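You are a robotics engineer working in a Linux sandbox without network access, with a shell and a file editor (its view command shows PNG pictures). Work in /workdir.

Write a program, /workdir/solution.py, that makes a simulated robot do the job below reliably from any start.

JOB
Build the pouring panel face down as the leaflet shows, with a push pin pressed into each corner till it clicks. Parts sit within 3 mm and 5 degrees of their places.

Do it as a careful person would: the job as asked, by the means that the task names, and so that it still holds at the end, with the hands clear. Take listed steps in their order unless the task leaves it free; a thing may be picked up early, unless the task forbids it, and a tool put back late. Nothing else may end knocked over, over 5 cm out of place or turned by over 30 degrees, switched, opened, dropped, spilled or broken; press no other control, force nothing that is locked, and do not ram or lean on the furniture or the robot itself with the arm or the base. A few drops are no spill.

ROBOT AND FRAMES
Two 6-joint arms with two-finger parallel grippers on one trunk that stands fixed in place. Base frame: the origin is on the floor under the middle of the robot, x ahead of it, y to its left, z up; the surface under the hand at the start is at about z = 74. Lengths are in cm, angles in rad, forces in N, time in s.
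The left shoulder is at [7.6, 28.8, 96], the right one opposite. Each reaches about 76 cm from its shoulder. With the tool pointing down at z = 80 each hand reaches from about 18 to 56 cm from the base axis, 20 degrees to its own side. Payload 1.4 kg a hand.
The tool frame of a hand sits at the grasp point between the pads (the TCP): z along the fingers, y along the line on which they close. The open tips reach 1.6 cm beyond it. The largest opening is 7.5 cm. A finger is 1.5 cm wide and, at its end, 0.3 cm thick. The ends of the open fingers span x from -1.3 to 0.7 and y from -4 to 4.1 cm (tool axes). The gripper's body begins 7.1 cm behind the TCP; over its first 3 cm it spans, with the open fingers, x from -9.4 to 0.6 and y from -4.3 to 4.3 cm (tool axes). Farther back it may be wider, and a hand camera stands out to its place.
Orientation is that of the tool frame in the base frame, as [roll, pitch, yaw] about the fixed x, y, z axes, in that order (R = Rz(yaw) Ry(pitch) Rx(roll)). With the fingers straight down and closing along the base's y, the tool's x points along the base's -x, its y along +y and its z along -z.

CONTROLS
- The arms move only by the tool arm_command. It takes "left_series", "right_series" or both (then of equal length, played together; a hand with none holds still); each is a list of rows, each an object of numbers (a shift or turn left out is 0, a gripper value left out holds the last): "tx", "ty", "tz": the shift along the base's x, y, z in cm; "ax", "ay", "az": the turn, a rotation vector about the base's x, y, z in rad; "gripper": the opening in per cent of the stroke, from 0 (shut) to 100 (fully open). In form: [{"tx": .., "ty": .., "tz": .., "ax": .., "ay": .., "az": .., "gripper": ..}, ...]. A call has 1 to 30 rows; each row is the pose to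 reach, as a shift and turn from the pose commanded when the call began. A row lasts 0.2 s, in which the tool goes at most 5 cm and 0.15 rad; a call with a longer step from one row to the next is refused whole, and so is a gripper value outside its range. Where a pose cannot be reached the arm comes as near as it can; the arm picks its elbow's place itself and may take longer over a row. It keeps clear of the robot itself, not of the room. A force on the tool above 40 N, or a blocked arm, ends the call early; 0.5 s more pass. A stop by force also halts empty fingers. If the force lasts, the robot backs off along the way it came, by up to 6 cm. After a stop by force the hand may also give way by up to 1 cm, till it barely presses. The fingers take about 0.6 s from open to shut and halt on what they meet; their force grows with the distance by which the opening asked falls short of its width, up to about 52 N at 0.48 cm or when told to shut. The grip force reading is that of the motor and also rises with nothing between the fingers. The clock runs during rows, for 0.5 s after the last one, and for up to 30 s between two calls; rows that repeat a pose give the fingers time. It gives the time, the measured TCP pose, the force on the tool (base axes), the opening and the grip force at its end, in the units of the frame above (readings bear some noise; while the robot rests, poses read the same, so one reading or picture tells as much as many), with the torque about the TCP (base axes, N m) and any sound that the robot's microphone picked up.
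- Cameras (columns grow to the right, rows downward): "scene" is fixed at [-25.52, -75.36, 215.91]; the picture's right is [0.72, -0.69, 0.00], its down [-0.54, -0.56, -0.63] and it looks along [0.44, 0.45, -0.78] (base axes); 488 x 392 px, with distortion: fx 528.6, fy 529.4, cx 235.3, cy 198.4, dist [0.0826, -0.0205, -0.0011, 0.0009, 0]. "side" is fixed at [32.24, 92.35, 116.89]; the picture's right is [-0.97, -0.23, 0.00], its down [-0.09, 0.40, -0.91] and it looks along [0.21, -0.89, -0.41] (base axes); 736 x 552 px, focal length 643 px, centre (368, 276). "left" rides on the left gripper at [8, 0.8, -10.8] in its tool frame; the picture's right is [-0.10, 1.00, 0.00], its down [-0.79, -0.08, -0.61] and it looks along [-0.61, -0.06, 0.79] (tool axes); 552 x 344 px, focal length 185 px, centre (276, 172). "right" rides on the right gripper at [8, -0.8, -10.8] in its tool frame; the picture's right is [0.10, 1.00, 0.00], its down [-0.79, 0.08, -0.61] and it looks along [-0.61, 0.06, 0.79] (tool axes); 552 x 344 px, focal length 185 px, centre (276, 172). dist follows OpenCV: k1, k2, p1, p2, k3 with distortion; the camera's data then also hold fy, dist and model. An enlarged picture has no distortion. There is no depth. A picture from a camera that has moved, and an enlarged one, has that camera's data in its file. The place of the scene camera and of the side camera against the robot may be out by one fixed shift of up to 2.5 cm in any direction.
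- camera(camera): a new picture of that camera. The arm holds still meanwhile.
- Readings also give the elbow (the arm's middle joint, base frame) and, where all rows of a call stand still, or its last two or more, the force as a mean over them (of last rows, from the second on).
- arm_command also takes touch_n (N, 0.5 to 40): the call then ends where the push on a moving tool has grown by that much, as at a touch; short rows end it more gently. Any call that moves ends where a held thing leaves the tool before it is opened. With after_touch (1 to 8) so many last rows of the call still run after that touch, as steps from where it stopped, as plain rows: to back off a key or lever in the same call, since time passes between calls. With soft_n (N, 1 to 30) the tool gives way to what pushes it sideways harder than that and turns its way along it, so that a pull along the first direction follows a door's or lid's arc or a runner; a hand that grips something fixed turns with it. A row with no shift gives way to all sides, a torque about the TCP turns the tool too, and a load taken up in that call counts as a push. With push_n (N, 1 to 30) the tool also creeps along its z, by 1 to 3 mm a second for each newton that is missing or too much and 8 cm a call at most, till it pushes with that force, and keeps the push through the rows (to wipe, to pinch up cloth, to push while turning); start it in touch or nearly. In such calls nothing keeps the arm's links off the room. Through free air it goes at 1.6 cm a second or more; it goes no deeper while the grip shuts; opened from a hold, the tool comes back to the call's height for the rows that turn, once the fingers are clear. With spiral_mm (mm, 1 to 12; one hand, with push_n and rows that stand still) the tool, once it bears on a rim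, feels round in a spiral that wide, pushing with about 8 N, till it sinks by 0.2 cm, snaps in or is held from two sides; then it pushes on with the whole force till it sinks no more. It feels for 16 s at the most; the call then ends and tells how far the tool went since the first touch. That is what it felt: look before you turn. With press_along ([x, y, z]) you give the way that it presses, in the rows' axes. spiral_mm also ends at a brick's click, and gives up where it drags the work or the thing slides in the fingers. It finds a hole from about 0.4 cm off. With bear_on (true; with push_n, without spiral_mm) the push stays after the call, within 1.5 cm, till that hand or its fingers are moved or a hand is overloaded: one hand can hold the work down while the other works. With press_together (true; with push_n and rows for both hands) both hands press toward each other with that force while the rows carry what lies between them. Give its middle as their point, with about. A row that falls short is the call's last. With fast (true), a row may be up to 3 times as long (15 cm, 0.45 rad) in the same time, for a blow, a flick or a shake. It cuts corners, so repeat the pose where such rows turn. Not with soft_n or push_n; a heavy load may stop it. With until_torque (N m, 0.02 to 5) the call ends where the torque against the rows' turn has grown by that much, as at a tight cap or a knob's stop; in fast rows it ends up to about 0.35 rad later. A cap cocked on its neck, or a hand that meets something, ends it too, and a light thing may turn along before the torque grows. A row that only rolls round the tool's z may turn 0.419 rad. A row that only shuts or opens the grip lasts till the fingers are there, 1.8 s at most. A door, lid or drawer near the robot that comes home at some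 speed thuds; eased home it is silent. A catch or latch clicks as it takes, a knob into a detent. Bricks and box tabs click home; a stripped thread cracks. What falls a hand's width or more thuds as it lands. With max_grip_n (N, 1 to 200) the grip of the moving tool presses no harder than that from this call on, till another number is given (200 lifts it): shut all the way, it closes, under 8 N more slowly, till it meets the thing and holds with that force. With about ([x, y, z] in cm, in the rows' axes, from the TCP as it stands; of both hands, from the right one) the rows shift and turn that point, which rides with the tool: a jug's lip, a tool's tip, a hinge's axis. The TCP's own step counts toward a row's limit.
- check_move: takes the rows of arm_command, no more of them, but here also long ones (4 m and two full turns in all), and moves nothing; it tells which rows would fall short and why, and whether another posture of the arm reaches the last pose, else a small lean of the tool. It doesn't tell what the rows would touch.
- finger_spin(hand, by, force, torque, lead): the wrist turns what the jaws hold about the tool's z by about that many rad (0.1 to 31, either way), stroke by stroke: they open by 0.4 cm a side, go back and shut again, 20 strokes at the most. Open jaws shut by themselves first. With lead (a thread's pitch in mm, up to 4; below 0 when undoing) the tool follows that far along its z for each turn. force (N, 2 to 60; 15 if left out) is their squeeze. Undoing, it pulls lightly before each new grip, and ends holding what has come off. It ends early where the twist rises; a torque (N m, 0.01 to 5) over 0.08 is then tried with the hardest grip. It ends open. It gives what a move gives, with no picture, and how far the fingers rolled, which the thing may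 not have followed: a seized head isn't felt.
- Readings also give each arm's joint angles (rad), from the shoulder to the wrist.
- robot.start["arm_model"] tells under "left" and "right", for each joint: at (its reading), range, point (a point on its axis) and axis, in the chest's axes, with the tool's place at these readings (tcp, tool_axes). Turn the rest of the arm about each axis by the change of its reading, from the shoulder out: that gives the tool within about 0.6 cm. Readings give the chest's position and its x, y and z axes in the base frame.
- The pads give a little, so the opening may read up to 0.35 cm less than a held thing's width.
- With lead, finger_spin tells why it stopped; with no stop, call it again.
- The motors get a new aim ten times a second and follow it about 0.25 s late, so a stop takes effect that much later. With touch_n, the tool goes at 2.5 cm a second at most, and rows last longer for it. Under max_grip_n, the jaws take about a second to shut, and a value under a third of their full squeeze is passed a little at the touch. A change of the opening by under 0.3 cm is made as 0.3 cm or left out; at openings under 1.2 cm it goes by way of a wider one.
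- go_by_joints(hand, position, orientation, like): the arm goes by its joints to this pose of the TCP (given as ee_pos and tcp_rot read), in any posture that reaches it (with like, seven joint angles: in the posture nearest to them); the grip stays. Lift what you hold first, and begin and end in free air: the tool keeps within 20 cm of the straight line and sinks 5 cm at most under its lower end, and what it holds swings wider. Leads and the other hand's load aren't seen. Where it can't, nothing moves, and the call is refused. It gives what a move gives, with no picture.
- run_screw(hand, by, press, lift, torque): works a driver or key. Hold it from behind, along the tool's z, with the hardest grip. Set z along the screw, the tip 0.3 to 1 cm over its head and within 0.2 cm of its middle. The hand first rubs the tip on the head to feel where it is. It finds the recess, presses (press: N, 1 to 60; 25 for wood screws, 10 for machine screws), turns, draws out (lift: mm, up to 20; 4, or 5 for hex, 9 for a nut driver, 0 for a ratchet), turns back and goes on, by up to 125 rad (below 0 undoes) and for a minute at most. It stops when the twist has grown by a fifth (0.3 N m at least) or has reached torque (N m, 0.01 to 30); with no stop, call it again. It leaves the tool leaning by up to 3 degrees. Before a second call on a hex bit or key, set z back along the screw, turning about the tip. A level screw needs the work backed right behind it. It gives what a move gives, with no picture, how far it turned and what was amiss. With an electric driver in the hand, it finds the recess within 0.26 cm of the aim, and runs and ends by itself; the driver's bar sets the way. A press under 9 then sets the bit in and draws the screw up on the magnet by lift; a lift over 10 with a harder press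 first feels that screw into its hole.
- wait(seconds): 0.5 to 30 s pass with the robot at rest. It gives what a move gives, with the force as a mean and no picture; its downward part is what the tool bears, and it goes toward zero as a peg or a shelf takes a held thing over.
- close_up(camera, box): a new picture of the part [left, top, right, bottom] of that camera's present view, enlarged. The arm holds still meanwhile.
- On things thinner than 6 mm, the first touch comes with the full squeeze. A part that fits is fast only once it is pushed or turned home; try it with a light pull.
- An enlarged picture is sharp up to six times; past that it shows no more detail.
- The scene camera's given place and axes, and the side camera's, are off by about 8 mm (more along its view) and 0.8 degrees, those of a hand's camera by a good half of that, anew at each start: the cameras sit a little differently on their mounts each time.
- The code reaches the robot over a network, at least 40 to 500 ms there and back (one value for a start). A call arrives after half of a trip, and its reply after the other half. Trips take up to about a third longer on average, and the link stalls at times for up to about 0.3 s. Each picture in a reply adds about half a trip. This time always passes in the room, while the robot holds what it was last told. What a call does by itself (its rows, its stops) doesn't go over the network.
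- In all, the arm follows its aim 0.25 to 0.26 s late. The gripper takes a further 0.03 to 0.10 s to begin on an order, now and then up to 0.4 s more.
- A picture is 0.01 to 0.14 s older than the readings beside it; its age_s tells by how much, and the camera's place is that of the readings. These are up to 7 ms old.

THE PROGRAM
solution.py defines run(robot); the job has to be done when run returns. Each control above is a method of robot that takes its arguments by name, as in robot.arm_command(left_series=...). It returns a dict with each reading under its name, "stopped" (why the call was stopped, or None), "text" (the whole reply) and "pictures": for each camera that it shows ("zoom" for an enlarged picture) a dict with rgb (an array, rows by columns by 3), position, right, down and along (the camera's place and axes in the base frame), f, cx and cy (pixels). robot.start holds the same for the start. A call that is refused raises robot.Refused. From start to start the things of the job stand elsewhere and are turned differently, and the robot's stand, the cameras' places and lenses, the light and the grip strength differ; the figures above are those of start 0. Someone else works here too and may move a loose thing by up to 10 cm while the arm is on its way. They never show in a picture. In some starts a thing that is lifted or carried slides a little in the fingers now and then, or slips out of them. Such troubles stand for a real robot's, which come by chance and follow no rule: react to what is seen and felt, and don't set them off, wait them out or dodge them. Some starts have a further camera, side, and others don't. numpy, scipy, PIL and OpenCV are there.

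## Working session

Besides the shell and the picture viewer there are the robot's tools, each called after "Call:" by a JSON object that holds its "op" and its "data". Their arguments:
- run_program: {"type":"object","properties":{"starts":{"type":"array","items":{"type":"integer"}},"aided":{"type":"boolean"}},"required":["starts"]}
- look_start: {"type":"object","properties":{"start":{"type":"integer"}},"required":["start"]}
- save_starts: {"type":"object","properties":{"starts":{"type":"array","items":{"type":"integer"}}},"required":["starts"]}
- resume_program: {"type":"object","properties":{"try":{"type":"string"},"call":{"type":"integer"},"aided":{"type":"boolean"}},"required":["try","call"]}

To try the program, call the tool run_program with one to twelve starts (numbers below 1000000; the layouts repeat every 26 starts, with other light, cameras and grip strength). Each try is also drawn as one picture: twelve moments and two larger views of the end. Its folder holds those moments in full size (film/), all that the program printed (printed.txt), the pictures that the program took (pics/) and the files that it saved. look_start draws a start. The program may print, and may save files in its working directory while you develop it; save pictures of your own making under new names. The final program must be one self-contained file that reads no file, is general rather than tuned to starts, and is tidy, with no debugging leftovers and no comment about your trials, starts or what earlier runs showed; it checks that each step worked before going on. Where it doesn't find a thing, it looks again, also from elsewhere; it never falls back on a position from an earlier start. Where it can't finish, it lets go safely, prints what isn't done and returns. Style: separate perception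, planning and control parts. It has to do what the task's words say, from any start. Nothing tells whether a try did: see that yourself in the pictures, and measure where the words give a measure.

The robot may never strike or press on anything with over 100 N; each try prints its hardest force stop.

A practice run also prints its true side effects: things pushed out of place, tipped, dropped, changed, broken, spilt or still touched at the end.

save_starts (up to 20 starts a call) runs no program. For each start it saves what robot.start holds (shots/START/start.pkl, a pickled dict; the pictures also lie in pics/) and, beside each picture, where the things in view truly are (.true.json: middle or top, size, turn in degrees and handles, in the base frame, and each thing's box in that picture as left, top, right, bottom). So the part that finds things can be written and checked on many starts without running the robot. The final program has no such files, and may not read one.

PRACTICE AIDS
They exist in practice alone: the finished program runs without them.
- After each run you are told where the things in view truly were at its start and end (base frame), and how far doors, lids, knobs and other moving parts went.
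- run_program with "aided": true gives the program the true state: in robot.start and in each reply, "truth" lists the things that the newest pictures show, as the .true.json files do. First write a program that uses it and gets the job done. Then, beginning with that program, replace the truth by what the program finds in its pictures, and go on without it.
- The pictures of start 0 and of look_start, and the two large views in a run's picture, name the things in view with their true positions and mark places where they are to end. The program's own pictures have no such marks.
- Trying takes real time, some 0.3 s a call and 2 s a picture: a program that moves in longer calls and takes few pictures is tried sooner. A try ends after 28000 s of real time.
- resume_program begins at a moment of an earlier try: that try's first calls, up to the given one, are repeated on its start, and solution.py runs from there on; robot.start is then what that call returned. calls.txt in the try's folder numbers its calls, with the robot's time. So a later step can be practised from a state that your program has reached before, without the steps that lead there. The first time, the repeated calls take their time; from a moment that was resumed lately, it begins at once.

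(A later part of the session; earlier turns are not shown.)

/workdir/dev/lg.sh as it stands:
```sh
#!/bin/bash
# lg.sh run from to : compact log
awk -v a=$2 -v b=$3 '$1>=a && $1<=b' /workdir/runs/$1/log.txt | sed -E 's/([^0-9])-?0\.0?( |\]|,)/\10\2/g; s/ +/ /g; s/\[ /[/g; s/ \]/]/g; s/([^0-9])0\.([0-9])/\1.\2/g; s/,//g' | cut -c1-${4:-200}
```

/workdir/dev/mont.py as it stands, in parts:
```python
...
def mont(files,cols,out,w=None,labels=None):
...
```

Call:
{"op": "run_program", "data": {"starts": [78,79,82,85,86,87,91,94,95,96,98,99]}}

```text
start 78: the program ran to its end; ended at 1828 s after 1354 calls; force stops 0; side effects: none; picture: runs/043_start78/film.png
truly, at the start (base frame, cm): long bar middle [48.2, 25.6, 75.0], turned -2.0 degrees; short bar middle [46.8, -15.7, 75.0], turned -10.0 degrees; long bar middle [31.2, 22.4, 75.0], turned -84.0 degrees; short bar middle [42.4, -22.8, 75.0], turned 173.0 degrees; corner block middle [40.2, 48.9, 74.9], turned -85.0 degrees; corner block middle [48.1, 35.8, 74.9], turned 115.0 degrees; corner block middle [40.4, -34.1, 74.9], turned 173.0 degrees; corner block middle [63.6, -6.9, 74.9], turned -136.0 degrees; blue push pin middle [80.3, -24.5, 75.2], turned 36.0 degrees; blue push pin middle [49.7, -37.0, 75.2], turned -102.0 degrees; blue push pin middle [62.1, -37.1, 75.2], turned -127.0 degrees; blue push pin middle [50.1, -29.1, 75.2], turned -92.0 degrees; birch panel middle [47.0, 7.0, 75.9], turned -90.0 degrees
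truly, at the end (base frame, cm): long bar middle [55.5, 7.8, 75.9], turned -92.0 degrees; short bar middle [46.9, 19.6, 75.9], turned 178.0 degrees; long bar middle [37.5, 8.4, 75.9], turned 88.0 degrees; short bar middle [46.1, -3.4, 75.9], turned 178.0 degrees; corner block middle [54.2, 17.7, 76.4], turned -2.0 degrees; corner block middle [39.5, 18.2, 76.4], turned 88.0 degrees; corner block middle [53.5, -2.0, 76.4], turned -92.0 degrees; corner block middle [38.8, -1.5, 76.4], turned 179.0 degrees; blue push pin middle [55.8, 19.2, 78.4], turned 106.0 degrees; blue push pin middle [55.0, -3.7, 78.4], turned -114.0 degrees; blue push pin middle [37.1, -3.1, 78.4], turned -61.0 degrees; blue push pin middle [37.9, 19.9, 78.4], turned -161.0 degrees
LEFT {} real 1187 troubles ['484:the short bar is not to be seen ', '498:a short bar is not where it was']

start 79: the program ran to its end; ended at 1437 s after 821 calls; force stops 0; side effects: none; picture: runs/043_start79/film.png
truly, at the start (base frame, cm): long bar middle [48.4, 22.4, 75.0], turned -1.0 degrees; short bar middle [46.9, -17.4, 75.0], turned 0.0 degrees; long bar middle [51.5, 27.5, 75.0], turned 4.0 degrees; short bar middle [45.7, -40.9, 75.0], turned 173.0 degrees; corner block middle [33.3, 48.3, 74.9], turned 162.0 degrees; corner block middle [42.6, 38.5, 74.9], turned 29.0 degrees; corner block middle [36.9, -29.3, 74.9], turned -94.0 degrees; corner block middle [46.3, -23.4, 74.9], turned 91.0 degrees; blue push pin middle [64.7, -9.6, 75.2], turned 160.0 degrees; blue push pin middle [31.9, -20.0, 75.2], turned 172.0 degrees; blue push pin middle [55.0, -26.6, 75.2], turned -48.0 degrees; blue push pin middle [65.9, -35.1, 75.2], turned 6.0 degrees; birch panel middle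 [47.0, 2.0, 75.9], turned -90.0 degrees
truly, at the end (base frame, cm): long bar middle [56.0, 2.0, 75.9], turned -90.0 degrees; short bar middle [47.0, -9.5, 75.9], turned 0.0 degrees; long bar middle [38.0, 2.0, 75.9], turned -90.0 degrees; short bar middle [47.0, 13.6, 75.9], turned -180.0 degrees; corner block middle [54.4, 12.0, 76.4], turned 0.0 degrees; corner block middle [39.7, 12.0, 76.4], turned 90.0 degrees; corner block middle [54.4, -7.9, 76.4], turned -90.0 degrees; corner block middle [39.7, -7.9, 76.4], turned -180.0 degrees; blue push pin middle [56.0, -9.5, 78.4], turned 120.0 degrees; blue push pin middle [56.0, 13.5, 78.4], turned -166.0 degrees; blue push pin middle [38.0, 13.5, 78.4], turned 165.0 degrees; blue push pin middle [38.1, -9.5, 78.4], turned -16.0 degrees
LEFT {} real 848 troubles ['277:a short bar is not where it was']

start 82: the program ran to its end; ended at 1679 s after 1179 calls; force stops 0; side effects: none; picture: runs/043_start82/film.png
truly, at the start (base frame, cm): long bar middle [39.5, 32.9, 75.0], turned -1.0 degrees; short bar middle [40.1, -9.3, 75.0], turned -4.0 degrees; long bar middle [47.7, 40.0, 75.0], turned -168.0 degrees; short bar middle [41.1, -15.1, 75.0], turned 1.0 degrees; corner block middle [56.4, 50.3, 74.9], turned 140.0 degrees; corner block middle [29.3, 56.9, 74.9], turned -168.0 degrees; corner block middle [41.8, -28.8, 74.9], turned 16.0 degrees; corner block middle [52.6, -33.5, 74.9], turned 76.0 degrees; blue push pin middle [37.8, -6.6, 75.2], turned -104.0 degrees; blue push pin middle [53.5, -23.0, 75.4], turned 163.0 degrees; blue push pin middle [56.7, -2.4, 75.2], turned 166.0 degrees; blue push pin middle [69.8, -22.9, 75.2], turned -9.0 degrees; birch panel middle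 [42.0, 12.0, 75.9], turned -90.0 degrees
truly, at the end (base frame, cm): long bar middle [51.2, 11.9, 75.9], turned -91.0 degrees; short bar middle [42.4, 23.4, 75.9], turned 0.0 degrees; long bar middle [33.2, 12.0, 75.9], turned 90.0 degrees; short bar middle [42.2, 0.4, 75.9], turned 0.0 degrees; corner block middle [35.0, 21.9, 76.4], turned 89.0 degrees; corner block middle [49.6, 21.8, 76.4], turned -1.0 degrees; corner block middle [34.8, 2.0, 76.4], turned 179.0 degrees; corner block middle [49.5, 2.0, 76.4], turned -90.0 degrees; blue push pin middle [33.3, 23.5, 78.4], turned -113.0 degrees; blue push pin middle [33.1, 0.5, 78.4], turned 8.0 degrees; blue push pin middle [51.1, 0.4, 78.4], turned 179.0 degrees; blue push pin middle [51.3, 23.4, 78.4], turned -132.0 degrees
LEFT {} real 1091 troubles ['441:the corner block does not go on ', '702:the corner block does not go on ']

start 85: the program ran to its end; ended at 1436 s after 953 calls; force stops 0; side effects: none; picture: runs/043_start85/film.png
truly, at the start (base frame, cm): long bar middle [40.6, 32.5, 75.0], turned -177.0 degrees; short bar middle [32.9, -9.5, 75.0], turned 1.0 degrees; long bar middle [37.5, 42.7, 75.0], turned -11.0 degrees; short bar middle [34.5, -14.8, 75.0], turned -1.0 degrees; corner block middle [29.5, 54.5, 74.9], turned 65.0 degrees; corner block middle [39.5, 54.9, 74.9], turned -14.0 degrees; corner block middle [37.6, -31.3, 74.9], turned -41.0 degrees; corner block middle [24.2, -21.0, 74.9], turned -94.0 degrees; blue push pin middle [40.3, -4.4, 75.3], turned -38.0 degrees; blue push pin middle [57.0, 1.9, 75.2], turned -94.0 degrees; blue push pin middle [52.2, 12.4, 75.2], turned -137.0 degrees; blue push pin middle [55.9, -17.5, 75.2], turned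 -120.0 degrees; birch panel middle [37.0, 12.0, 75.9], turned -90.0 degrees; panel leaflet middle [73.4, 7.8, 87.3], turned -88.0 degrees
truly, at the end (base frame, cm): long bar middle [46.0, 11.9, 75.9], turned 90.0 degrees; short bar middle [37.1, 23.5, 75.9], turned -1.0 degrees; long bar middle [28.0, 12.1, 75.9], turned -91.0 degrees; short bar middle [36.9, 0.5, 75.9], turned -1.0 degrees; corner block middle [44.4, 21.9, 76.4], turned 0.0 degrees; corner block middle [44.2, 2.0, 76.4], turned -91.0 degrees; corner block middle [29.7, 22.0, 76.4], turned 89.0 degrees; corner block middle [29.5, 2.1, 76.4], turned 179.0 degrees; blue push pin middle [28.1, 23.6, 78.4], turned -123.0 degrees; blue push pin middle [46.0, 23.4, 78.4], turned -146.0 degrees; blue push pin middle [45.8, 0.4, 78.4], turned -121.0 degrees; blue push pin middle [27.9, 0.5, 78.4], turned -37.0 degrees
LEFT {} real 874 troubles ['675:a push pin does not sit right', '753:a push pin is not where it was']

start 86: the program ran to its end; ended at 1281 s after 972 calls; force stops 0; side effects: none; picture: runs/043_start86/film.png
truly, at the start (base frame, cm): long bar middle [50.2, 34.1, 75.0], turned -2.0 degrees; short bar middle [60.3, 9.4, 75.0], turned -95.0 degrees; long bar middle [24.0, 44.7, 75.0], turned -86.0 degrees; short bar middle [41.9, -16.9, 75.0], turned -1.0 degrees; corner block middle [41.3, 43.1, 74.9], turned -98.0 degrees; corner block middle [61.5, 44.6, 74.9], turned 57.0 degrees; corner block middle [50.0, -10.0, 74.9], turned -95.0 degrees; corner block middle [29.0, -34.1, 74.9], turned -101.0 degrees; blue push pin middle [25.1, -2.6, 75.2], turned -126.0 degrees; blue push pin middle [63.2, -22.3, 75.2], turned 9.0 degrees; blue push pin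 middle [45.2, -34.8, 75.2], turned 178.0 degrees; blue push pin middle [26.1, -8.5, 75.2], turned 76.0 degrees; birch panel middle [42.0, 12.0, 75.9], turned -90.0 degrees
truly, at the end (base frame, cm): long bar middle [51.1, 12.0, 75.9], turned -90.0 degrees; short bar middle [42.2, 23.6, 75.9], turned 0.0 degrees; long bar middle [33.1, 12.1, 75.9], turned 90.0 degrees; short bar middle [42.0, 0.5, 75.9], turned 0.0 degrees; corner block middle [49.5, 22.0, 76.4], turned -1.0 degrees; corner block middle [49.4, 2.1, 76.4], turned -90.0 degrees; corner block middle [34.7, 2.1, 76.4], turned 180.0 degrees; corner block middle [34.8, 22.0, 76.4], turned 89.0 degrees; blue push pin middle [33.1, 0.6, 78.4], turned -78.0 degrees; blue push pin middle [51.0, 0.5, 78.4], turned -141.0 degrees; blue push pin middle [51.1, 23.5, 78.4], turned -137.0 degrees; blue push pin middle [33.2, 23.6, 78.4], turned -164.0 degrees
LEFT {} real 846 troubles ['201:the right arm was stopped: stopp']

start 87: the program ran to its end; ended at 1494 s after 1131 calls; force stops 0; side effects: none; picture: runs/043_start87/film.png
truly, at the start (base frame, cm): long bar middle [57.8, 28.4, 75.0], turned 14.0 degrees; short bar middle [45.1, -12.1, 75.0], turned -1.0 degrees; long bar middle [33.0, 39.9, 75.0], turned -95.0 degrees; short bar middle [45.6, -22.4, 75.0], turned 5.0 degrees; corner block middle [57.0, 41.5, 74.9], turned 160.0 degrees; corner block middle [44.0, 40.2, 74.9], turned 158.0 degrees; corner block middle [42.8, -31.0, 74.9], turned 75.0 degrees; corner block middle [34.0, -40.9, 74.9], turned 101.0 degrees; blue push pin middle [30.9, -13.4, 75.2], turned -169.0 degrees; blue push pin middle [76.8, -21.1, 75.2], turned -26.0 degrees; blue push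 pin middle [66.9, -2.5, 75.2], turned -8.0 degrees; blue push pin middle [68.7, -25.7, 75.2], turned -101.0 degrees; birch panel middle [47.0, 7.0, 75.9], turned -90.0 degrees
truly, at the end (base frame, cm): long bar middle [56.0, 7.0, 75.9], turned -90.0 degrees; short bar middle [47.1, -4.5, 75.9], turned 0.0 degrees; long bar middle [38.1, 7.1, 75.9], turned 90.0 degrees; short bar middle [47.0, 18.6, 75.9], turned 0.0 degrees; corner block middle [39.7, 17.0, 76.4], turned 91.0 degrees; corner block middle [54.4, 17.0, 76.4], turned 0.0 degrees; corner block middle [54.5, -2.9, 76.4], turned -89.0 degrees; corner block middle [39.7, -2.9, 76.4], turned -180.0 degrees; blue push pin middle [38.1, 18.6, 78.4], turned -175.0 degrees; blue push pin middle [38.1, -4.5, 78.4], turned 16.0 degrees; blue push pin middle [56.0, 18.6, 78.4], turned 97.0 degrees; blue push pin middle [56.0, -4.4, 78.4], turned -154.0 degrees
LEFT {} real 1016 troubles ['589:a short bar does not sit right']

start 91: the program ran to its end; ended at 1881 s after 1183 calls; force stops 0; side effects: none; picture: runs/043_start91/film.png
truly, at the start (base frame, cm): long bar middle [49.0, 36.5, 75.0], turned 177.0 degrees; short bar middle [46.5, -3.3, 75.0], turned 5.0 degrees; long bar middle [64.7, 55.9, 75.0], turned -78.0 degrees; short bar middle [40.3, -10.3, 75.0], turned 0.0 degrees; corner block middle [54.1, 48.2, 74.9], turned -32.0 degrees; corner block middle [42.2, 49.6, 74.9], turned -84.0 degrees; corner block middle [36.5, -23.8, 74.9], turned -98.0 degrees; corner block middle [66.8, 12.3, 74.9], turned -99.0 degrees; blue push pin middle [46.0, -27.9, 75.2], turned -75.0 degrees; blue push pin middle [64.6, 23.8, 75.2], turned -107.0 degrees; blue push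 pin middle [74.3, -7.0, 75.2], turned 44.0 degrees; blue push pin middle [61.9, -28.2, 75.2], turned -58.0 degrees; birch panel middle [47.0, 17.0, 75.9], turned -90.0 degrees
truly, at the end (base frame, cm): long bar middle [56.0, 17.0, 75.9], turned 91.0 degrees; short bar middle [47.1, 5.4, 75.9], turned 0.0 degrees; long bar middle [38.1, 16.8, 75.9], turned -90.0 degrees; short bar middle [46.9, 28.4, 75.9], turned 0.0 degrees; corner block middle [54.5, 7.1, 76.4], turned -90.0 degrees; corner block middle [54.3, 26.8, 76.4], turned 1.0 degrees; corner block middle [39.6, 26.7, 76.4], turned 91.0 degrees; corner block middle [39.8, 7.0, 76.4], turned -180.0 degrees; blue push pin middle [55.9, 28.5, 78.4], turned -177.0 degrees; blue push pin middle [56.1, 5.5, 78.4], turned -164.0 degrees; blue push pin middle [38.2, 5.3, 78.4], turned -54.0 degrees; blue push pin middle [38.0, 28.3, 78.4], turned -154.0 degrees
LEFT {} real 1178 troubles ['712:the fingers have not got the cor', '715:a corner block is not where it w']

start 94: the program ran to its end; ended at 1483 s after 853 calls; force stops 0; side effects: none; picture: runs/043_start94/film.png
truly, at the start (base frame, cm): long bar middle [42.1, 26.5, 75.0], turned -179.0 degrees; short bar middle [37.2, -13.1, 75.0], turned -11.0 degrees; long bar middle [62.8, 16.6, 75.0], turned -92.0 degrees; short bar middle [39.5, -25.3, 75.0], turned 2.0 degrees; corner block middle [44.2, 34.8, 74.9], turned -97.0 degrees; corner block middle [34.2, 47.8, 74.9], turned 55.0 degrees; corner block middle [51.8, -39.1, 74.9], turned 6.0 degrees; corner block middle [40.1, -33.0, 74.9], turned 46.0 degrees; blue push pin middle [52.6, -26.4, 75.2], turned 75.0 degrees; blue push pin middle [66.2, -30.5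, 75.2], turned -134.0 degrees; blue push pin middle [56.3, -46.2, 75.2], turned -54.0 degrees; blue push pin middle [54.7, -9.9, 75.2], turned -97.0 degrees; birch panel middle [42.0, 7.0, 75.9], turned -90.0 degrees
truly, at the end (base frame, cm): long bar middle [51.1, 7.0, 75.9], turned 90.0 degrees; short bar middle [42.1, 18.5, 75.9], turned 0.0 degrees; long bar middle [33.1, 7.1, 75.9], turned -90.0 degrees; short bar middle [42.1, -4.5, 75.9], turned 0.0 degrees; corner block middle [49.5, -3.0, 76.4], turned -90.0 degrees; corner block middle [49.4, 16.9, 76.4], turned 0.0 degrees; corner block middle [34.6, -3.0, 76.4], turned 180.0 degrees; corner block middle [34.7, 16.9, 76.4], turned 90.0 degrees; blue push pin middle [33.1, -4.5, 78.4], turned 24.0 degrees; blue push pin middle [51.0, -4.5, 78.4], turned 177.0 degrees; blue push pin middle [51.0, 18.5, 78.4], turned -156.0 degrees; blue push pin middle [33.2, 18.5, 78.4], turned -128.0 degrees
LEFT {} real 868 troubles ['5:the panel is not to be seen', '83:a long bar is not where it was']

start 95: the program ran to its end; ended at 3555 s after 1453 calls; force stops 0; side effects: none; picture: runs/043_start95/film.png
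truly, at the start (base frame, cm): long bar middle [46.5, 21.6, 75.0], turned 168.0 degrees; short bar middle [44.5, -17.4, 75.0], turned -3.0 degrees; long bar middle [59.1, 29.5, 75.0], turned 6.0 degrees; short bar middle [50.9, -28.3, 75.0], turned -14.0 degrees; corner block middle [42.9, 47.8, 74.9], turned -74.0 degrees; corner block middle [55.5, 37.2, 74.9], turned -11.0 degrees; corner block middle [75.4, -42.9, 74.9], turned 78.0 degrees; corner block middle [54.8, -41.7, 74.9], turned -15.0 degrees; blue push pin middle [67.3, -5.2, 75.2], turned -16.0 degrees; blue push pin middle [36.3, -23.1, 75.2], turned 118.0 degrees; blue push pin middle [42.9, -38.1, 75.2], turned -144.0 degrees; blue push pin middle [78.7, -30.1, 75.2], turned 154.0 degrees
truly, at the end (base frame, cm): long bar middle [39.0, 1.9, 75.9], turned 90.0 degrees; short bar middle [44.5, -17.4, 75.0], turned -3.0 degrees; long bar middle [59.1, 29.5, 75.0], turned 6.0 degrees; short bar middle [56.8, -21.2, 75.0], turned 34.0 degrees; corner block middle [42.9, 47.8, 74.9], turned -74.0 degrees; corner block middle [55.5, 37.2, 74.9], turned -11.0 degrees; corner block middle [67.0, -46.9, 74.9], turned 113.0 degrees; corner block middle [54.8, -41.7, 74.9], turned -15.0 degrees; blue push pin middle [66.0, -9.4, 75.2], turned -4.0 degrees; blue push pin middle [36.3, -23.1, 75.2], turned 118.0 degrees; blue push pin middle [42.9, -38.1, 75.2], turned -144.0 degrees; blue push pin middle [69.7, -23.9, 75.2], turned -16.0 degrees
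LEFT {'long bar': 1, 'short bar': 2, 'corner block': 4, 'push pin': 4} real 2705 troubles ['637:there is no way for a long bar', '756:there is no way for a long bar', '855:there is no way for a long bar', '977:there is no way for a long bar', '1103:there is no way for a long bar', '1220:there is no way for a long bar', '1333:there is no way for a long bar', '1452:there is no way for a long bar']

start 96: the program ran to its end; ended at 1422 s after 998 calls; force stops 0; side effects: none; picture: runs/043_start96/film.png
truly, at the start (base frame, cm): long bar middle [60.7, 18.8, 75.0], turned -97.0 degrees; short bar middle [41.0, -8.9, 75.0], turned -1.0 degrees; long bar middle [53.3, 46.4, 75.0], turned -130.0 degrees; short bar middle [40.0, -32.7, 75.0], turned 177.0 degrees; corner block middle [38.2, 39.8, 74.9], turned 27.0 degrees; corner block middle [38.9, 60.1, 74.9], turned 83.0 degrees; corner block middle [36.6, -22.9, 74.9], turned -78.0 degrees; corner block middle [47.4, -16.9, 74.9], turned 77.0 degrees; blue push pin middle [25.5, -10.1, 75.2], turned -159.0 degrees; blue push pin middle [61.0, 1.9, 75.2], turned -134.0 degrees; blue push pin middle [55.7, -32.6, 75.2], turned -118.0 degrees; blue push pin middle [34.2, -15.6, 75.2], turned -110.0 degrees; birch panel middle [42.0, 12.0, 75.9], turned -90.0 degrees
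truly, at the end (base frame, cm): long bar middle [33.2, 11.8, 75.9], turned -89.0 degrees; short bar middle [42.3, 0.4, 75.9], turned 1.0 degrees; long bar middle [51.2, 12.0, 75.9], turned 90.0 degrees; short bar middle [42.1, 23.4, 75.9], turned -180.0 degrees; corner block middle [49.5, 21.9, 76.4], turned 1.0 degrees; corner block middle [49.6, 2.1, 76.4], turned -89.0 degrees; corner block middle [34.8, 21.8, 76.4], turned 90.0 degrees; corner block middle [35.0, 2.0, 76.4], turned -178.0 degrees; blue push pin middle [33.2, 23.3, 78.5], turned -167.0 degrees; blue push pin middle [51.3, 0.5, 78.4], turned -162.0 degrees; blue push pin middle [33.4, 0.3, 78.4], turned -36.0 degrees; blue push pin middle [51.0, 23.5, 78.4], turned -166.0 degrees
LEFT {} real 904 troubles ['295:the right arm was stopped: stopp']

start 98: the program ran to its end; ended at 2078 s after 1464 calls; force stops 0; side effects: none; picture: runs/043_start98/film.png
truly, at the start (base frame, cm): long bar middle [47.6, 28.4, 75.0], turned -9.0 degrees; short bar middle [47.3, -13.9, 75.0], turned 1.0 degrees; long bar middle [58.4, 36.6, 75.0], turned 175.0 degrees; short bar middle [50.6, -19.4, 75.0], turned 5.0 degrees; corner block middle [53.9, 51.7, 74.9], turned 38.0 degrees; corner block middle [44.6, 47.5, 74.9], turned 25.0 degrees; corner block middle [39.0, -26.5, 74.9], turned 88.0 degrees; corner block middle [76.8, -25.3, 74.9], turned 89.0 degrees; blue push pin middle [55.9, -28.1, 75.2], turned -103.0 degrees; blue push pin middle [66.6, 13.4, 75.2], turned 1.0 degrees; blue push pin middle [59.0, -41.7, 75.2], turned -51.0 degrees; blue push pin middle [42.0, -37.5, 75.2], turned -137.0 degrees; birch panel middle [52.0, 7.0, 75.9], turned -90.0 degrees
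truly, at the end (base frame, cm): long bar middle [39.0, 7.1, 75.9], turned -90.0 degrees; short bar middle [48.0, 18.6, 75.9], turned 0.0 degrees; long bar middle [56.9, 7.0, 75.9], turned 90.0 degrees; short bar middle [48.0, -4.5, 75.9], turned 0.0 degrees; corner block middle [55.2, -2.9, 76.4], turned -90.0 degrees; corner block middle [55.4, 16.9, 76.4], turned 0.0 degrees; corner block middle [40.5, -2.9, 76.4], turned 180.0 degrees; corner block middle [40.6, 17.0, 76.4], turned 90.0 degrees; blue push pin middle [39.1, 18.5, 78.4], turned -168.0 degrees; blue push pin middle [57.0, 18.5, 78.4], turned 112.0 degrees; blue push pin middle [38.9, -4.4, 78.4], turned 148.0 degrees; blue push pin middle [56.9, -4.5, 78.4], turned -78.0 degrees
LEFT {} real 1333 troubles ['391:a short bar is not where it was', '569:a corner block is not where it w', '673:the corner block does not go on ', '852:the corner block does not go on ', '963:the corner block does not go on ']

start 99: the program ran to its end; ended at 1337 s after 887 calls; force stops 0; side effects: none; picture: runs/043_start99/film.png
truly, at the start (base frame, cm): long bar middle [42.2, 28.3, 75.0], turned -2.0 degrees; short bar middle [30.8, -7.5, 75.0], turned 89.0 degrees; long bar middle [53.2, 45.1, 75.0], turned 91.0 degrees; short bar middle [46.7, -16.1, 75.0], turned 154.0 degrees; corner block middle [37.5, 36.2, 74.9], turned 55.0 degrees; corner block middle [61.9, 34.3, 74.9], turned 64.0 degrees; corner block middle [34.0, -28.6, 74.9], turned -93.0 degrees; corner block middle [55.4, -37.7, 74.9], turned 28.0 degrees; blue push pin middle [67.6, -20.4, 75.2], turned -22.0 degrees; blue push pin middle [68.3, -28.5, 75.2], turned 169.0 degrees; blue push pin middle [43.2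, -33.4, 75.2], turned -85.0 degrees; blue push pin middle [45.9, -26.0, 75.2], turned -158.0 degrees; birch panel middle [47.0, 7.0, 75.9], turned -90.0 degrees
truly, at the end (base frame, cm): long bar middle [36.3, 6.8, 75.9], turned -88.0 degrees; short bar middle [45.6, -4.5, 75.9], turned 2.0 degrees; long bar middle [54.3, 7.3, 75.9], turned -88.0 degrees; short bar middle [44.9, 18.5, 75.9], turned -179.0 degrees; corner block middle [52.3, 17.1, 76.4], turned 1.0 degrees; corner block middle [37.6, 16.7, 76.4], turned 91.0 degrees; corner block middle [53.0, -2.7, 76.4], turned -88.0 degrees; corner block middle [38.2, -3.0, 76.4], turned -178.0 degrees; blue push pin middle [54.5, -4.2, 78.4], turned 141.0 degrees; blue push pin middle [53.9, 18.8, 78.4], turned -140.0 degrees; blue push pin middle [35.9, 18.3, 78.4], turned -156.0 degrees; blue push pin middle [36.6, -4.7, 78.4], turned -112.0 degrees
LEFT {} real 832 troubles []
```

```bash
cd /workdir; dev/lg.sh 043_start95 60 760 160 | grep -v "entry\|plunged\|down \|load\|edges\|look [1-9]" | head -70
```

```text
 65 look 0 left [49. 8. 98.] 1 0 3 2 1
 167 pick rake right short bar for [76. -43. 75.] cost -12.2
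 170 confirm .90 moved [-.13 -.06 .03 0 0 -.01]
 172 confirm .88 moved [.04 0 -.01 0 0 0]
 182 grip 2.32 of 2.4 miss [-.07 .02 -.05] z [.41 -.11 -.9] y [.24 .97 0]
 184 fetch corner block [76.4 -43.3 75.] by [-11.7 -4.2 0] cost -13.3 bar x [.33 -.89 -.31] z [-.76 -.44 .48]
 198 touch miss [[-.2 -.1 -.5] [-.2 -.1 -.5]]
 237 drawn miss [[.1 -.1 0] [.1 -.1 0]]
 243 look 0 right [47. -39. 94.] 1 3 4 4 1
 243 fetch push pin [68.6 -5.7 75.2] by [-2.2 -6. 0] cost -11.0 bar x [.92 -.33 -.21] z [0 -.53 .85]
 256 touch miss [[0 0 0] [0 0 0]]
 277 drawn miss [[0 0 0] [0 0 0]]
 282 look 0 right [49. -14. 97.] 1 3 4 4 1
 282 fetch push pin [79.9 -30.7 75.2] by [-6.2 10.7 0] cost -10.3 bar x [.85 .49 -.21] z [-.27 .73 .63]
 294 touch miss [[.1 -.2 .3] [.2 -.2 .4]]
 333 drawn miss [[-.1 -.1 0] [-.1 -.1 .1]]
 339 look 0 right [52. -14. 96.] 1 3 4 4 1
 339 lay short bar right cost 3.7 from [51. -12. 90.] to [58. -22. 74.] relay True q [.06 .78 1.7 .28 1.31 -.46]
 349 pick long bar left cost 1.9 from [48. 21. 75.] to [44. 2. 75.] relay False q [.61 .89 1.4 .82 1.51 -.96]
 352 confirm .93 moved [.01 -.03 .07 0 0 0]
 354 confirm .93 moved [-.03 0 -.01 0 0 0]
 363 grip 2.34 of 2.4 miss [0 -.05 .05] z [.09 -.02 -1.] y [.21 .98 0]
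 365 mount long bar left cost 1.9 from [47. 21. 80.] to [44. 2. 75.] relay False q [.61 .89 1.39 .83 1.51 -.96]
 386 seen [[.06 -.07 .05] [.02 -.07 .2]]
 391 inspect .85 all .78 off [[.05 -.04 0] [-.04 -.03 0]] tilt [0 -0]
 396 look 0 left [38. 14. 99.] 1 3 4 4 1
 499 pull left from [53.24 1.49] to [49.09 1.62]
 502 panel .88 at [53.28 1.68 74.9] -.6
 512 grip 2.34 of 2.4 miss [-.04 .06 -.11] z [0 -.09 -1.] y [1. -.01 0]
 529 panel .88 at [49.19 1.46 75.] -.4
 534 look 0 left [44. 5. 97.] 1 3 4 4 1
 637 TROUBLE there is no way for a long bar
 640 look 0 right [42. -9. 101.] 1 3 4 4 1
 756 TROUBLE there is no way for a long bar
 759 look 0 left [36. 21. 96.] 1 3 4 4 1
```

```bash
cd /workdir; dev/lg.sh 043_start98 560 970 150 | grep -v "edges\|look [1-9]\|confirm" | head -120
```

```text
 561 down [[-.08 .05 .05]]
 562 load .84/.87 all .84 gap 5.47 slip [.03 0 -.05 0 0 0] panel [.04 -.06 -.03]
 562 seen [[-.03 .16 .09]]
 567 inspect .88 all .83 off [[-.05 -.01 0]] tilt [0 -0]
 567 pick corner block left cost 1.7 from [39. 29. 75.] to [42. 17. 75.] relay False q [.44 .64 1.78 .7 1.46 -1.08]
 569 TROUBLE a corner block is not where it was
 574 look 0 left [35. 26. 100.] 2 2 4 4 1
 574 pick corner block left cost 1.7 from [39. 29. 75.] to [42. 17. 75.] relay False q [.32 .7 1.69 .69 1.57 .37]
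 591 grip 5.5 of 5.6 miss [.08 .01 -.04] z [.2 .51 -.84] y [-.93 .37 0]
 593 load .96/.96/.96 all .96 gap 5.5 slip [.06 .01 -.08 0 0 0] 
 593 mount corner block left cost 1.7 from [39. 29. 80.] to [42. 17. 75.] relay False q [.32 .7 1.68 .69 1.57 .38]
 596 load .95/.95 all .81 gap 5.5 slip [0 0 -0 -0 0 -0] panel [.02 .21 .05]
 599 load .95/.95 all .90 gap 5.5 slip [.01 0 0 0 0 0] panel [.13 .02 -.16]
 608 load .87/.95 all .90 gap 5.5 slip [-.01 0 .01 0 0 0] panel [.03 .05 .02]
 611 entry [[-.11 -.03 .61]] joint 1 way [-.55 .18 -1.] aside [0 -0 0]
 616 plunged [[-.14 .03 .54]]
 621 load .86/.92 all .90 gap 5.5 slip [-.01 .01 .01 0 0 0] panel [.04 .04 .07]
 623 entry [[.15 .03 .87]] joint 1 way [-.55 .18 -1.] aside [.07 -.01 0]
 629 plunged [[-.06 -.02 .51]]
 630 down [[-.07 -.01 .48]]
 631 load .84/.92 all .89 gap 5.5 slip [-.01 .01 .01 0 0 0] panel [-.05 .02 -.08]
 631 seen [[-.03 -.04 .56]]
 635 load .81/.91 all .87 gap 5.5 slip [-.01 .01 .01 0 0 0] panel [.08 0 .11]
 639 entry [[-.02 .09 .72]] joint 1 way [-.55 .17 -1.] aside [.1 .11 0]
 644 plunged [[-.08 .04 .53]]
 650 load .85/.95 all .89 gap 5.5 slip [-.01 .01 .01 0 0 0] panel [-.03 -.01 .01]
 653 entry [[.29 -.11 .97]] joint 1 way [-.55 .17 -1.] aside [.19 -.09 0]
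 659 plunged [[.12 .01 .67]]
 664 load .79/.96 all .94 gap 5.5 slip [.05 .02 -.04 -.01 .02 0] panel [-.01 -.04 .01]
 666 entry [[-.06 .01 .84]] joint 1 way [-.55 .18 -1.] aside [-.03 0 0]
 672 plunged [[-.16 .01 .55]]
 673 TROUBLE the corner block does not go on its dowel
 674 lay corner block left cost 4.2 from [42. 17. 82.] to [49. 7. 75.] relay True q [.51 1.09 .96 .99 1.51 -.11]
 676 load .95/.95 all .95 gap 5.5 slip [-.01 -.01 .01 0 0 0] 
 684 pick corner block left cost 1.7 from [49. 7. 76.] to [42. 17. 75.] relay False q [.43 .64 1.78 .7 1.46 -1.09]
 699 grip 5.5 of 5.6 miss [-.07 -.08 -.02] z [-.05 -.07 -1.] y [.77 -.64 0]
 701 load .96/.96/.96 all .96 gap 5.5 slip [.02 .01 .02 0 0 0] 
 701 mount corner block left cost 1.7 from [48. 7. 80.] to [42. 17. 75.] relay False q [.43 .65 1.78 .7 1.46 -1.08]
 704 load .95/.95 all .81 gap 5.5 slip [0 -.01 -.01 0 0 0] panel [-.14 -.05 .11]
 707 load .94/.95 all .88 gap 5.5 slip [0 -.01 -.01 0 0 0] panel [-.09 -.07 -.24]
 716 load .96/.96 all .85 gap 5.5 slip [0 0 -.01 0 0 0] panel [.04 -.04 .08]
 717 entry [[-.09 .05 .64]] joint 1 way [-.53 .25 -1.] aside [0 -0 0]
 722 plunged [[-.05 .12 .26]]
 724 down [[-.03 .07 .22]]
 725 load .95/.95 all .84 gap 5.5 slip [.01 0 -.01 0 0 0] panel [-.04 -.03 -.15]
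 725 seen [[.04 .14 .32]]
 730 inspect .96 all .80 off [[-.04 0 0]] tilt [0 -0]
 730 pick corner block right cost 1.8 from [40. -27. 75.] to [42. -3. 75.] relay False q [.6 .96 1.2 .96 1.6 .59]
 745 grip 5.5 of 5.6 miss [.01 0 -.08] z [0 -.09 -1.] y [1. -.04 0]
 747 load .97/.97/.97 all .97 gap 5.5 slip [.02 .02 .03 0 0 0] 
 747 mount corner block right cost 1.8 from [40. -27. 80.] to [42. -3. 75.] relay False q [.6 .96 1.2 .96 1.6 .59]
 750 load .80/.95 all .78 gap 5.5 slip [-.04 -.04 .04 .02 -.02 0] panel [-.08 .03 .03]
 753 load .93/.93 all .86 gap 5.5 slip [.01 0 0 0 0 0] panel [.16 -.13 -.12]
 762 load .89/.89 all .87 gap 5.5 slip [.01 0 -.01 0 0 0] panel [.05 -.05 0]
 765 entry [[-.07 .03 .72]] joint 1 way [-.4 -.27 -1.] aside [0 -0 0]
 770 plunged [[-.09 -.01 .53]]
 772 down [[-.08 -.01 .51]]
 773 load .93/.93 all .89 gap 5.5 slip [0 0 -0 -0 0 -0] panel [-.02 -.01 .01]
 773 seen [[-.05 0 .49]]
 774 down [[-.04 -.03 .46]]
 775 load .92/.92 all .89 gap 5.5 slip [0 0 -0 -0 0 -0] panel [.02 -.04 0]
 775 seen [[-.04 0 .46]]
 776 down [[-.05 -.01 .45]]
 777 load .93/.93 all .89 gap 5.5 slip [0 0 -0 -0 0 -0] panel [0 -.01 -.01]
 777 seen [[-.04 -.01 .45]]
 782 load .93/.93 all .90 gap 5.5 slip [.01 0 -.01 0 0 0] panel [.04 .03 .08]
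 785 entry [[.03 -.06 .7]] joint 1 way [-.39 -.27 -1.] aside [.02 0 0]
 790 plunged [[-.06 0 .46]]
 792 down [[-.04 .02 .42]]
 793 load .93/.94 all .89 gap 5.5 slip [0 0 -0 -0 0 -0] panel [-.04 .04 -.04]
 793 seen [[0 -.02 .45]]
 794 down [[-.01 -.03 .42]]
 795 load .93/.93 all .89 gap 5.5 slip [0 -0 -0 -0 0 -0] panel [-.01 -.01 -.04]
 795 seen [[0 -.02 .44]]
 796 down [[0 -.02 .42]]
 797 load .93/.93 all .89 gap 5.5 slip [0 -0 -0 -0 0 -0] panel [0 0 -.02]
 797 seen [[0 -.02 .43]]
 803 load .92/.92 all .89 gap 5.5 slip [.01 0 -.01 0 0 0] panel [.01 .02 .03]
 805 entry [[-.02 .05 .78]] joint 1 way [-.39 -.27 -1.] aside [.03 .12 0]
 810 plunged [[-.14 .05 .51]]
 812 down [[-.13 .06 .46]]
 813 load .93/.94 all .90 gap 5.5 slip [.01 0 -.01 0 0 0] panel [-.04 .09 -.01]
 813 seen [[-.1 -.02 .47]]
 814 down [[-.1 -.03 .45]]
 815 load .94/.95 all .89 gap 5.5 slip [.01 0 -.01 0 0 0] panel [0 -.01 0]
 815 seen [[-.1 -.02 .45]]
 816 down [[-.09 -.02 .43]]
 817 load .95/.95 all .90 gap 5.5 slip [.01 0 -.01 0 0 0] panel [-.01 .01 .02]
 817 seen [[-.08 -.02 .42]]
 823 load .89/.89 all .88 gap 5.5 slip [.01 0 -.01 0 0 0] panel [.01 -.01 .01]
 828 entry [[.2 .01 .89]] joint 1 way [-.39 -.27 -1.] aside [.12 -.05 0]
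 834 plunged [[.2 -.09 .73]]
 838 load .89/.91 all .87 gap 5.5 slip [0 -0 -0 -0 0 -0] panel [-.02 -.03 .01]
 839 entry [[-.13 .09 .77]] joint 1 way [-.39 -.27 -1.] aside [-.14 .09 0]
 844 plunged [[-.12 .09 .41]]
 846 down [[-.14 .1 .39]]
 847 load .93/.95 all .90 gap 5.5 slip [0 -0 -0 -0 0 -0] panel [-.06 .03 -.04]
 847 seen [[-.09 .09 .44]]
 848 down [[-.12 .1 .41]]
 849 load .93/.95 all .90 gap 5.5 slip [0 -0 -0 -0 0 -0] panel [-.01 .01 -.02]
 849 seen [[-.09 .08 .43]]
 850 down [[-.09 .07 .42]]
 851 load .93/.95 all .90 gap 5.5 slip [0 -0 -0 -0 0 -0] panel [-.01 0 -.02]
 851 seen [[-.1 .08 .43]]
 852 TROUBLE the corner block does not go on its dowel
 853 lay corner block right cost 4.4 from [41. -3. 81.] to [47. -14. 74.] relay True q [.28 .88 1.43 .86 1.61 1.4]
 855 load .95/.97 all .95 gap 5.5 slip [0 .01 0 0 0 0] 
 863 pick corner block right cost 1.8 from [47. -14. 75.] to [42. -3. 75.] relay False q [.71 .94 1.24 .96 1.48 -.87]
 877 grip 5.5 of 5.6 miss [-.15 .01 -.13] z [.08 .04 -1.] y [-.42 .91 0]
 879 load .97/.97/.98 all .97 gap 5.5 slip [.04 .02 .02 0 0 -.01] 
 879 mount corner block right cost 1.8 from [47. -14. 80.] to [42. -3. 75.] relay False q [.71 .94 1.24 .96 1.48 -.87]
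 882 load .96/.96 all .76 gap 5.5 slip [.02 .02 .08 -.01 0 .01] panel [-.02 -.01 .08]
 885 load .96/.95 all .86 gap 5.5 slip [.02 .02 .07 -.01 0 .01] panel [-.07 .12 -.17]
 892 load .94/.97 all .88 gap 5.5 slip [.01 .03 .08 -.01 0 .01] panel [-.02 .04 -.03]
 893 entry [[-.02 .01 .63]] joint 1 way [-.36 -.31 -1.] aside [0 -0 0]
 898 plunged [[-.02 -.04 .49]]
 900 down [[-.03 -.02 .46]]
 901 load .94/.96 all .89 gap 5.5 slip [.01 .03 .08 -.01 0 .01] panel [-.02 -.03 -.03]
 901 seen [[.04 -.01 .55]]
 904 load .93/.96 all .87 gap 5.5 slip [.01 .03 .08 -.01 0 .01] panel [.02 .01 .13]
```

```bash
cd /workdir; python3 - <<'E'
import sys,glob,cv2
sys.path.insert(0,'/workdir/dev'); from mont import mont
fs=[glob.glob(f'/workdir/runs/043_start98/v/{n:04d}_*.jpg')[0] for n in (631,777,797,851)]
mont([cv2.imread(f) for f in fs],2,'/workdir/tmp/p.png',690)
E
cat src/g_control.py | sed -n 1,200p
```

```text
# ================================================================== control

class Hand:
    """Moves one arm and its fingers, and takes pictures with its camera."""

    ROW_KEYS = ('tx', 'ty', 'tz', 'ax', 'ay', 'az')
    TIPS = np.array([(0.1, -1, FINGER_TIP), (0.1, 1, FINGER_TIP)])
    TOUCH = 3.2         # an upward force that the joints' friction does not account for
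    LAG_LIMIT = 11.3    # with its aim farther off than this, the arm counts as blocked

    def __init__(self, robot, name):
        self.robot, self.name = robot, name
        self.arm = Arm(name, robot.start)
        self.q = self.aim = self.goal = self.arm.solve(read_pose(robot.start, name))
        self.play = 0.0
        self.gain = 1.0
        self.load = self.gripped = None     # the part in the fingers, and its pose there when it last moved
        self.grasp = None                   # how that part was meant to be taken
        self.heard = ''
        self.stopped = False
        self.note(robot.start)
        picture = robot.start['pictures'][name]
        self.lens = dict(picture, rgb=np.zeros_like(picture['rgb']))

    def listen(self, reply):
        self.heard += str(reply.get('heard') or '')
        return reply

    def note(self, reply):
        q = self.arm.solve(read_pose(reply, self.name), least_bend=0.0)
        self.play = float(np.clip(self.play + (q[0] - self.q[0]) / self.arm.errors[PLAY], -1, 1))
        self.q, self.reply = q, self.listen(reply)
        self.gap = reply[self.name + '_finger_gap']
        self.pose = self.arm.tool(q, self.play)

    def send(self, aims, gap=None, **options):
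        """Plays one row for each set of joint angles."""
        for begin in range(0, len(aims), 30):
            chunk = np.array(aims[begin:begin + 30])
            steps = step_between(self.arm.frames(self.aim)[-1], self.arm.frames(chunk)[-1])
            rows = [dict(zip(self.ROW_KEYS, map(float, step))) for step in steps]
            if gap is not None:
                rows[0]['gripper'] = float(np.clip(100 * gap / FULL_GAP, 0, 100))
            self.note(self.robot.arm_command(**{self.name + '_series': rows}, **options))
            self.aim = chunk[-1]
            if self.reply['stopped'] or 'out of reach' in self.reply['text']:
                self.aim, self.goal, self.stopped = self.q, self.q, True
                raise Trouble(f'the {self.name} arm was stopped: {self.reply["stopped"] or "out of reach"}')

    def follow(self, path, pace=1.0, rest=2, keep_trim=False, **options):
        """Runs along joint angles, easing in and out. The trim is what the aim needs beyond the goal."""
        trim = (self.aim - self.goal) * keep_trim
        corners = np.vstack([self.aim, np.array(path) + trim])
        fine = np.vstack([np.linspace(a, b, 12, endpoint=False) for a, b in zip(corners, corners[1:])] + [corners[-1]])
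        poses = self.arm.frames(fine)[-1]
        steps = step_between(poses[:-1], poses[1:])
        effort = np.max([norm(steps[:, :3]) / 4, norm(steps[:, 3:]) / 0.12, np.abs(np.diff(fine, axis=0)).max(1) / 0.12], 0)
        done = np.r_[0, np.cumsum(effort / pace + 1e-9)]
        count = int(done[-1]) + 1 + 2 * (done[-1] > 1.5)
        speed = np.minimum(np.minimum(np.arange(count), np.arange(count)[::-1]) + 1, 3)
        times = np.r_[np.cumsum(speed) / speed.sum(), np.ones(rest)] * done[-1]
        self.goal = np.array(path[-1])
        self.send(np.array([np.interp(times, done, joint) for joint in fine.T]).T, **options)

    def travel(self, path, **options):
        """Follows a path through free air, and makes sure that it has got there."""
        for _ in range(3):
            self.follow(path, **options)
            if np.abs(self.q - self.goal).max() < 0.035:
                return
            self.aim, path = self.q, path[-1:]
        raise Trouble(f'the {self.name} arm does not get where it should')

    def slide(self, pose, pace=0.4, keep_trim=True, **options):
        """Takes the tool straight to a pose."""
        start = self.arm.tool(self.goal)
        step = step_between(start, pose)
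        count = int(max(norm(step[:3]), norm(step[3:]) * 10)) + 1
        poses = np.array([nudged(start, step * (k + 1) / count) for k in range(count)])
        self.follow(self.arm.bounded(self.arm.motors_for(poses)), pace, keep_trim=keep_trim, **options)

    def miss(self, pose, points):
        """Where points of the tool frame are, less where they would be at pose."""
        return carry(self.pose, points) - carry(pose, points)

    def edge_to(self, pose):
        """A short move that also makes up for some of what the joints' friction has held back."""
        error = self.goal - self.q
        error[0] += self.play * self.arm.errors[PLAY]
        old, self.goal = self.goal, self.arm.bounded(self.arm.motors_for(pose))
        self.send([self.aim + self.goal - old + np.clip(0.6 * error, -0.015, 0.015)] * 2)

    def settle(self, pose, points=TIPS, within=0.08, tries=12, way=-UP, depth=0.2):
        """Edges toward a pose till the points are that near their places, across the way down and in depth."""
        for _ in range(tries):
            miss = self.miss(pose, points)
            if norm(miss + miss[:, 2:] * way).max() < within and np.abs(miss[:, 2]).max() < depth:
                break
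            self.edge_to(pose)

    def plunge(self, turn, pose, points):
        """Lowers points to their height at pose by one joint, while friction keeps the other joints still."""
        depth = self.miss(pose, points)[:, 2].mean()
        self.goal = self.goal + depth * turn
        for _ in range(int(depth / 0.3) + 4):
            self.send([self.aim + 0.3 * turn])
            if self.miss(pose, points)[:, 2].mean() < 0.05:
                break

    def creep(self, pose, points=TIPS):
        """Goes down to a pose in short steps, till something holds the points up; tells how much too high they end."""
        start = self.arm.tool(self.goal)
        way = step_between(start, pose)
        count, done = int(norm(way[:3]) / 0.33) + 1, 1
        for _ in range(count + 6):
            goal = nudged(start, way * done / count)
            self.edge_to(goal)
            behind = self.miss(goal, points)[:, 2].max() > 0.5
            done += not behind
            if done > count or (behind and self.reply[self.name + '_force'][2] > self.TOUCH):
                break
        return self.miss(pose, points)[:, 2].max()

    def push_down(self, pose, point, most):
        """Presses a point of the tool down with a growing force, till it snaps; tells whether it did.

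        Far from the shoulder the arm gives way too much for a plumb push, so there it also pushes a little outward.
        """
        q = self.arm.motors_for(pose)
        outward = unit((pose[:3, 3] - self.arm.root) * (1, 1, 0))
        self.heard = ''
        for force in np.linspace(0, most, int(most / 4) + 1)[1:]:
            lags = [self.arm.lag_for(q, force * (slant * outward - UP), point) for slant in np.linspace(0, 0.35, 15)]
            lag = next((lag for lag in lags if norm(lag @ self.arm.slope(q, point)) < self.LAG_LIMIT), None)
            if lag is None:
                break
            self.follow([q + lag], pace=0.3, rest=3)
            DEBUG('log', f'   push {force:.0f} {self.miss(pose, point).round(2)} {self.reply[self.name + "_force"]} slant {0.025 * [l is lag for l in lags].index(True):.2f}')
            if 'snap' in self.heard or self.miss(pose, point)[2] < -1.8:
                break
        self.follow([q], pace=0.4)
        return 'snap' in self.heard

    def relax(self):
        """Stops pressing on whatever is touched."""
        self.follow([self.q], pace=0.3)

    def withdraw(self, by=HOVER):
        """Goes straight up with a load or shut fingers, and along the pads with open ones."""
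        self.goal = self.q
        self.slide((raised if self.load or self.gap < 1 else backed)(self.pose, by), pace=0.5, keep_trim=False)

    def resync(self):
        """After a stop the robot's aim is not known exactly, so it is set anew, in free air."""
        pose = self.arm.frames(self.q)[-1]
        self.aim = self.goal = self.q
        self.note(self.robot.go_by_joints(
            hand=self.name, position=pose[:3, 3].tolist(), like=np.insert(self.q, 2, 0).tolist(),
            orientation=Rotation.from_matrix(pose[:3, :3]).as_euler('xyz').tolist()))
        self.stopped = False

    def grip(self, gap):
        self.send([self.aim] * 4, gap=gap)

    def hold(self, part, grasp):
        self.load, self.grasp = part, grasp
        part.ride_on(self)
        self.gripped = part.local

    def plan_to_lay_down(self):
        """Notes that the part is not to be mounted as it is held."""
        self.grasp = self.grasp._replace(final=False)

    def release(self, gap):
        part, self.load = self.load, None
        part.ride_on(None)
        self.grip(gap)

    def camera(self):
        mount = self.arm.mount()
        return Camera(self.pose @ mount, [(hand_shape(round(self.gap + 0.1, 1), self.arm.side), inverse(mount))])

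    def in_view(self, camera):
        return camera.bodies() + [self.load] * (self.load is not None)

    def look(self, points=None, camera=None, margin=1.0):
        """A picture; with points, enlarged to the part of the view that holds them and a margin."""
        camera = camera or self.camera()
        if points is None:
            return View(self.listen(self.robot.camera(camera=self.name))['pictures'][self.name], camera, self.gain)
        whole = View(self.lens, camera)
        pixels, depth = whole.project(np.atleast_2d(points))
        pixels = np.clip(pixels, 0, whole.size)
        low, high = pixels.min(0), pixels.max(0)
        share = np.clip(((high - low + 2 * margin * whole.focal / max(depth.min(), 8)) / whole.size).max(), 1 / 6, 1)
        corner = np.clip((low + high - share * whole.size) / 2, 0, (1 - share) * whole.size)
        box = [int(v) for v in (*corner, *(corner + share * whole.size))]
        return View(self.listen(self.robot.close_up(camera=self.name, box=box))['pictures']['zoom'], camera, self.gain)
```

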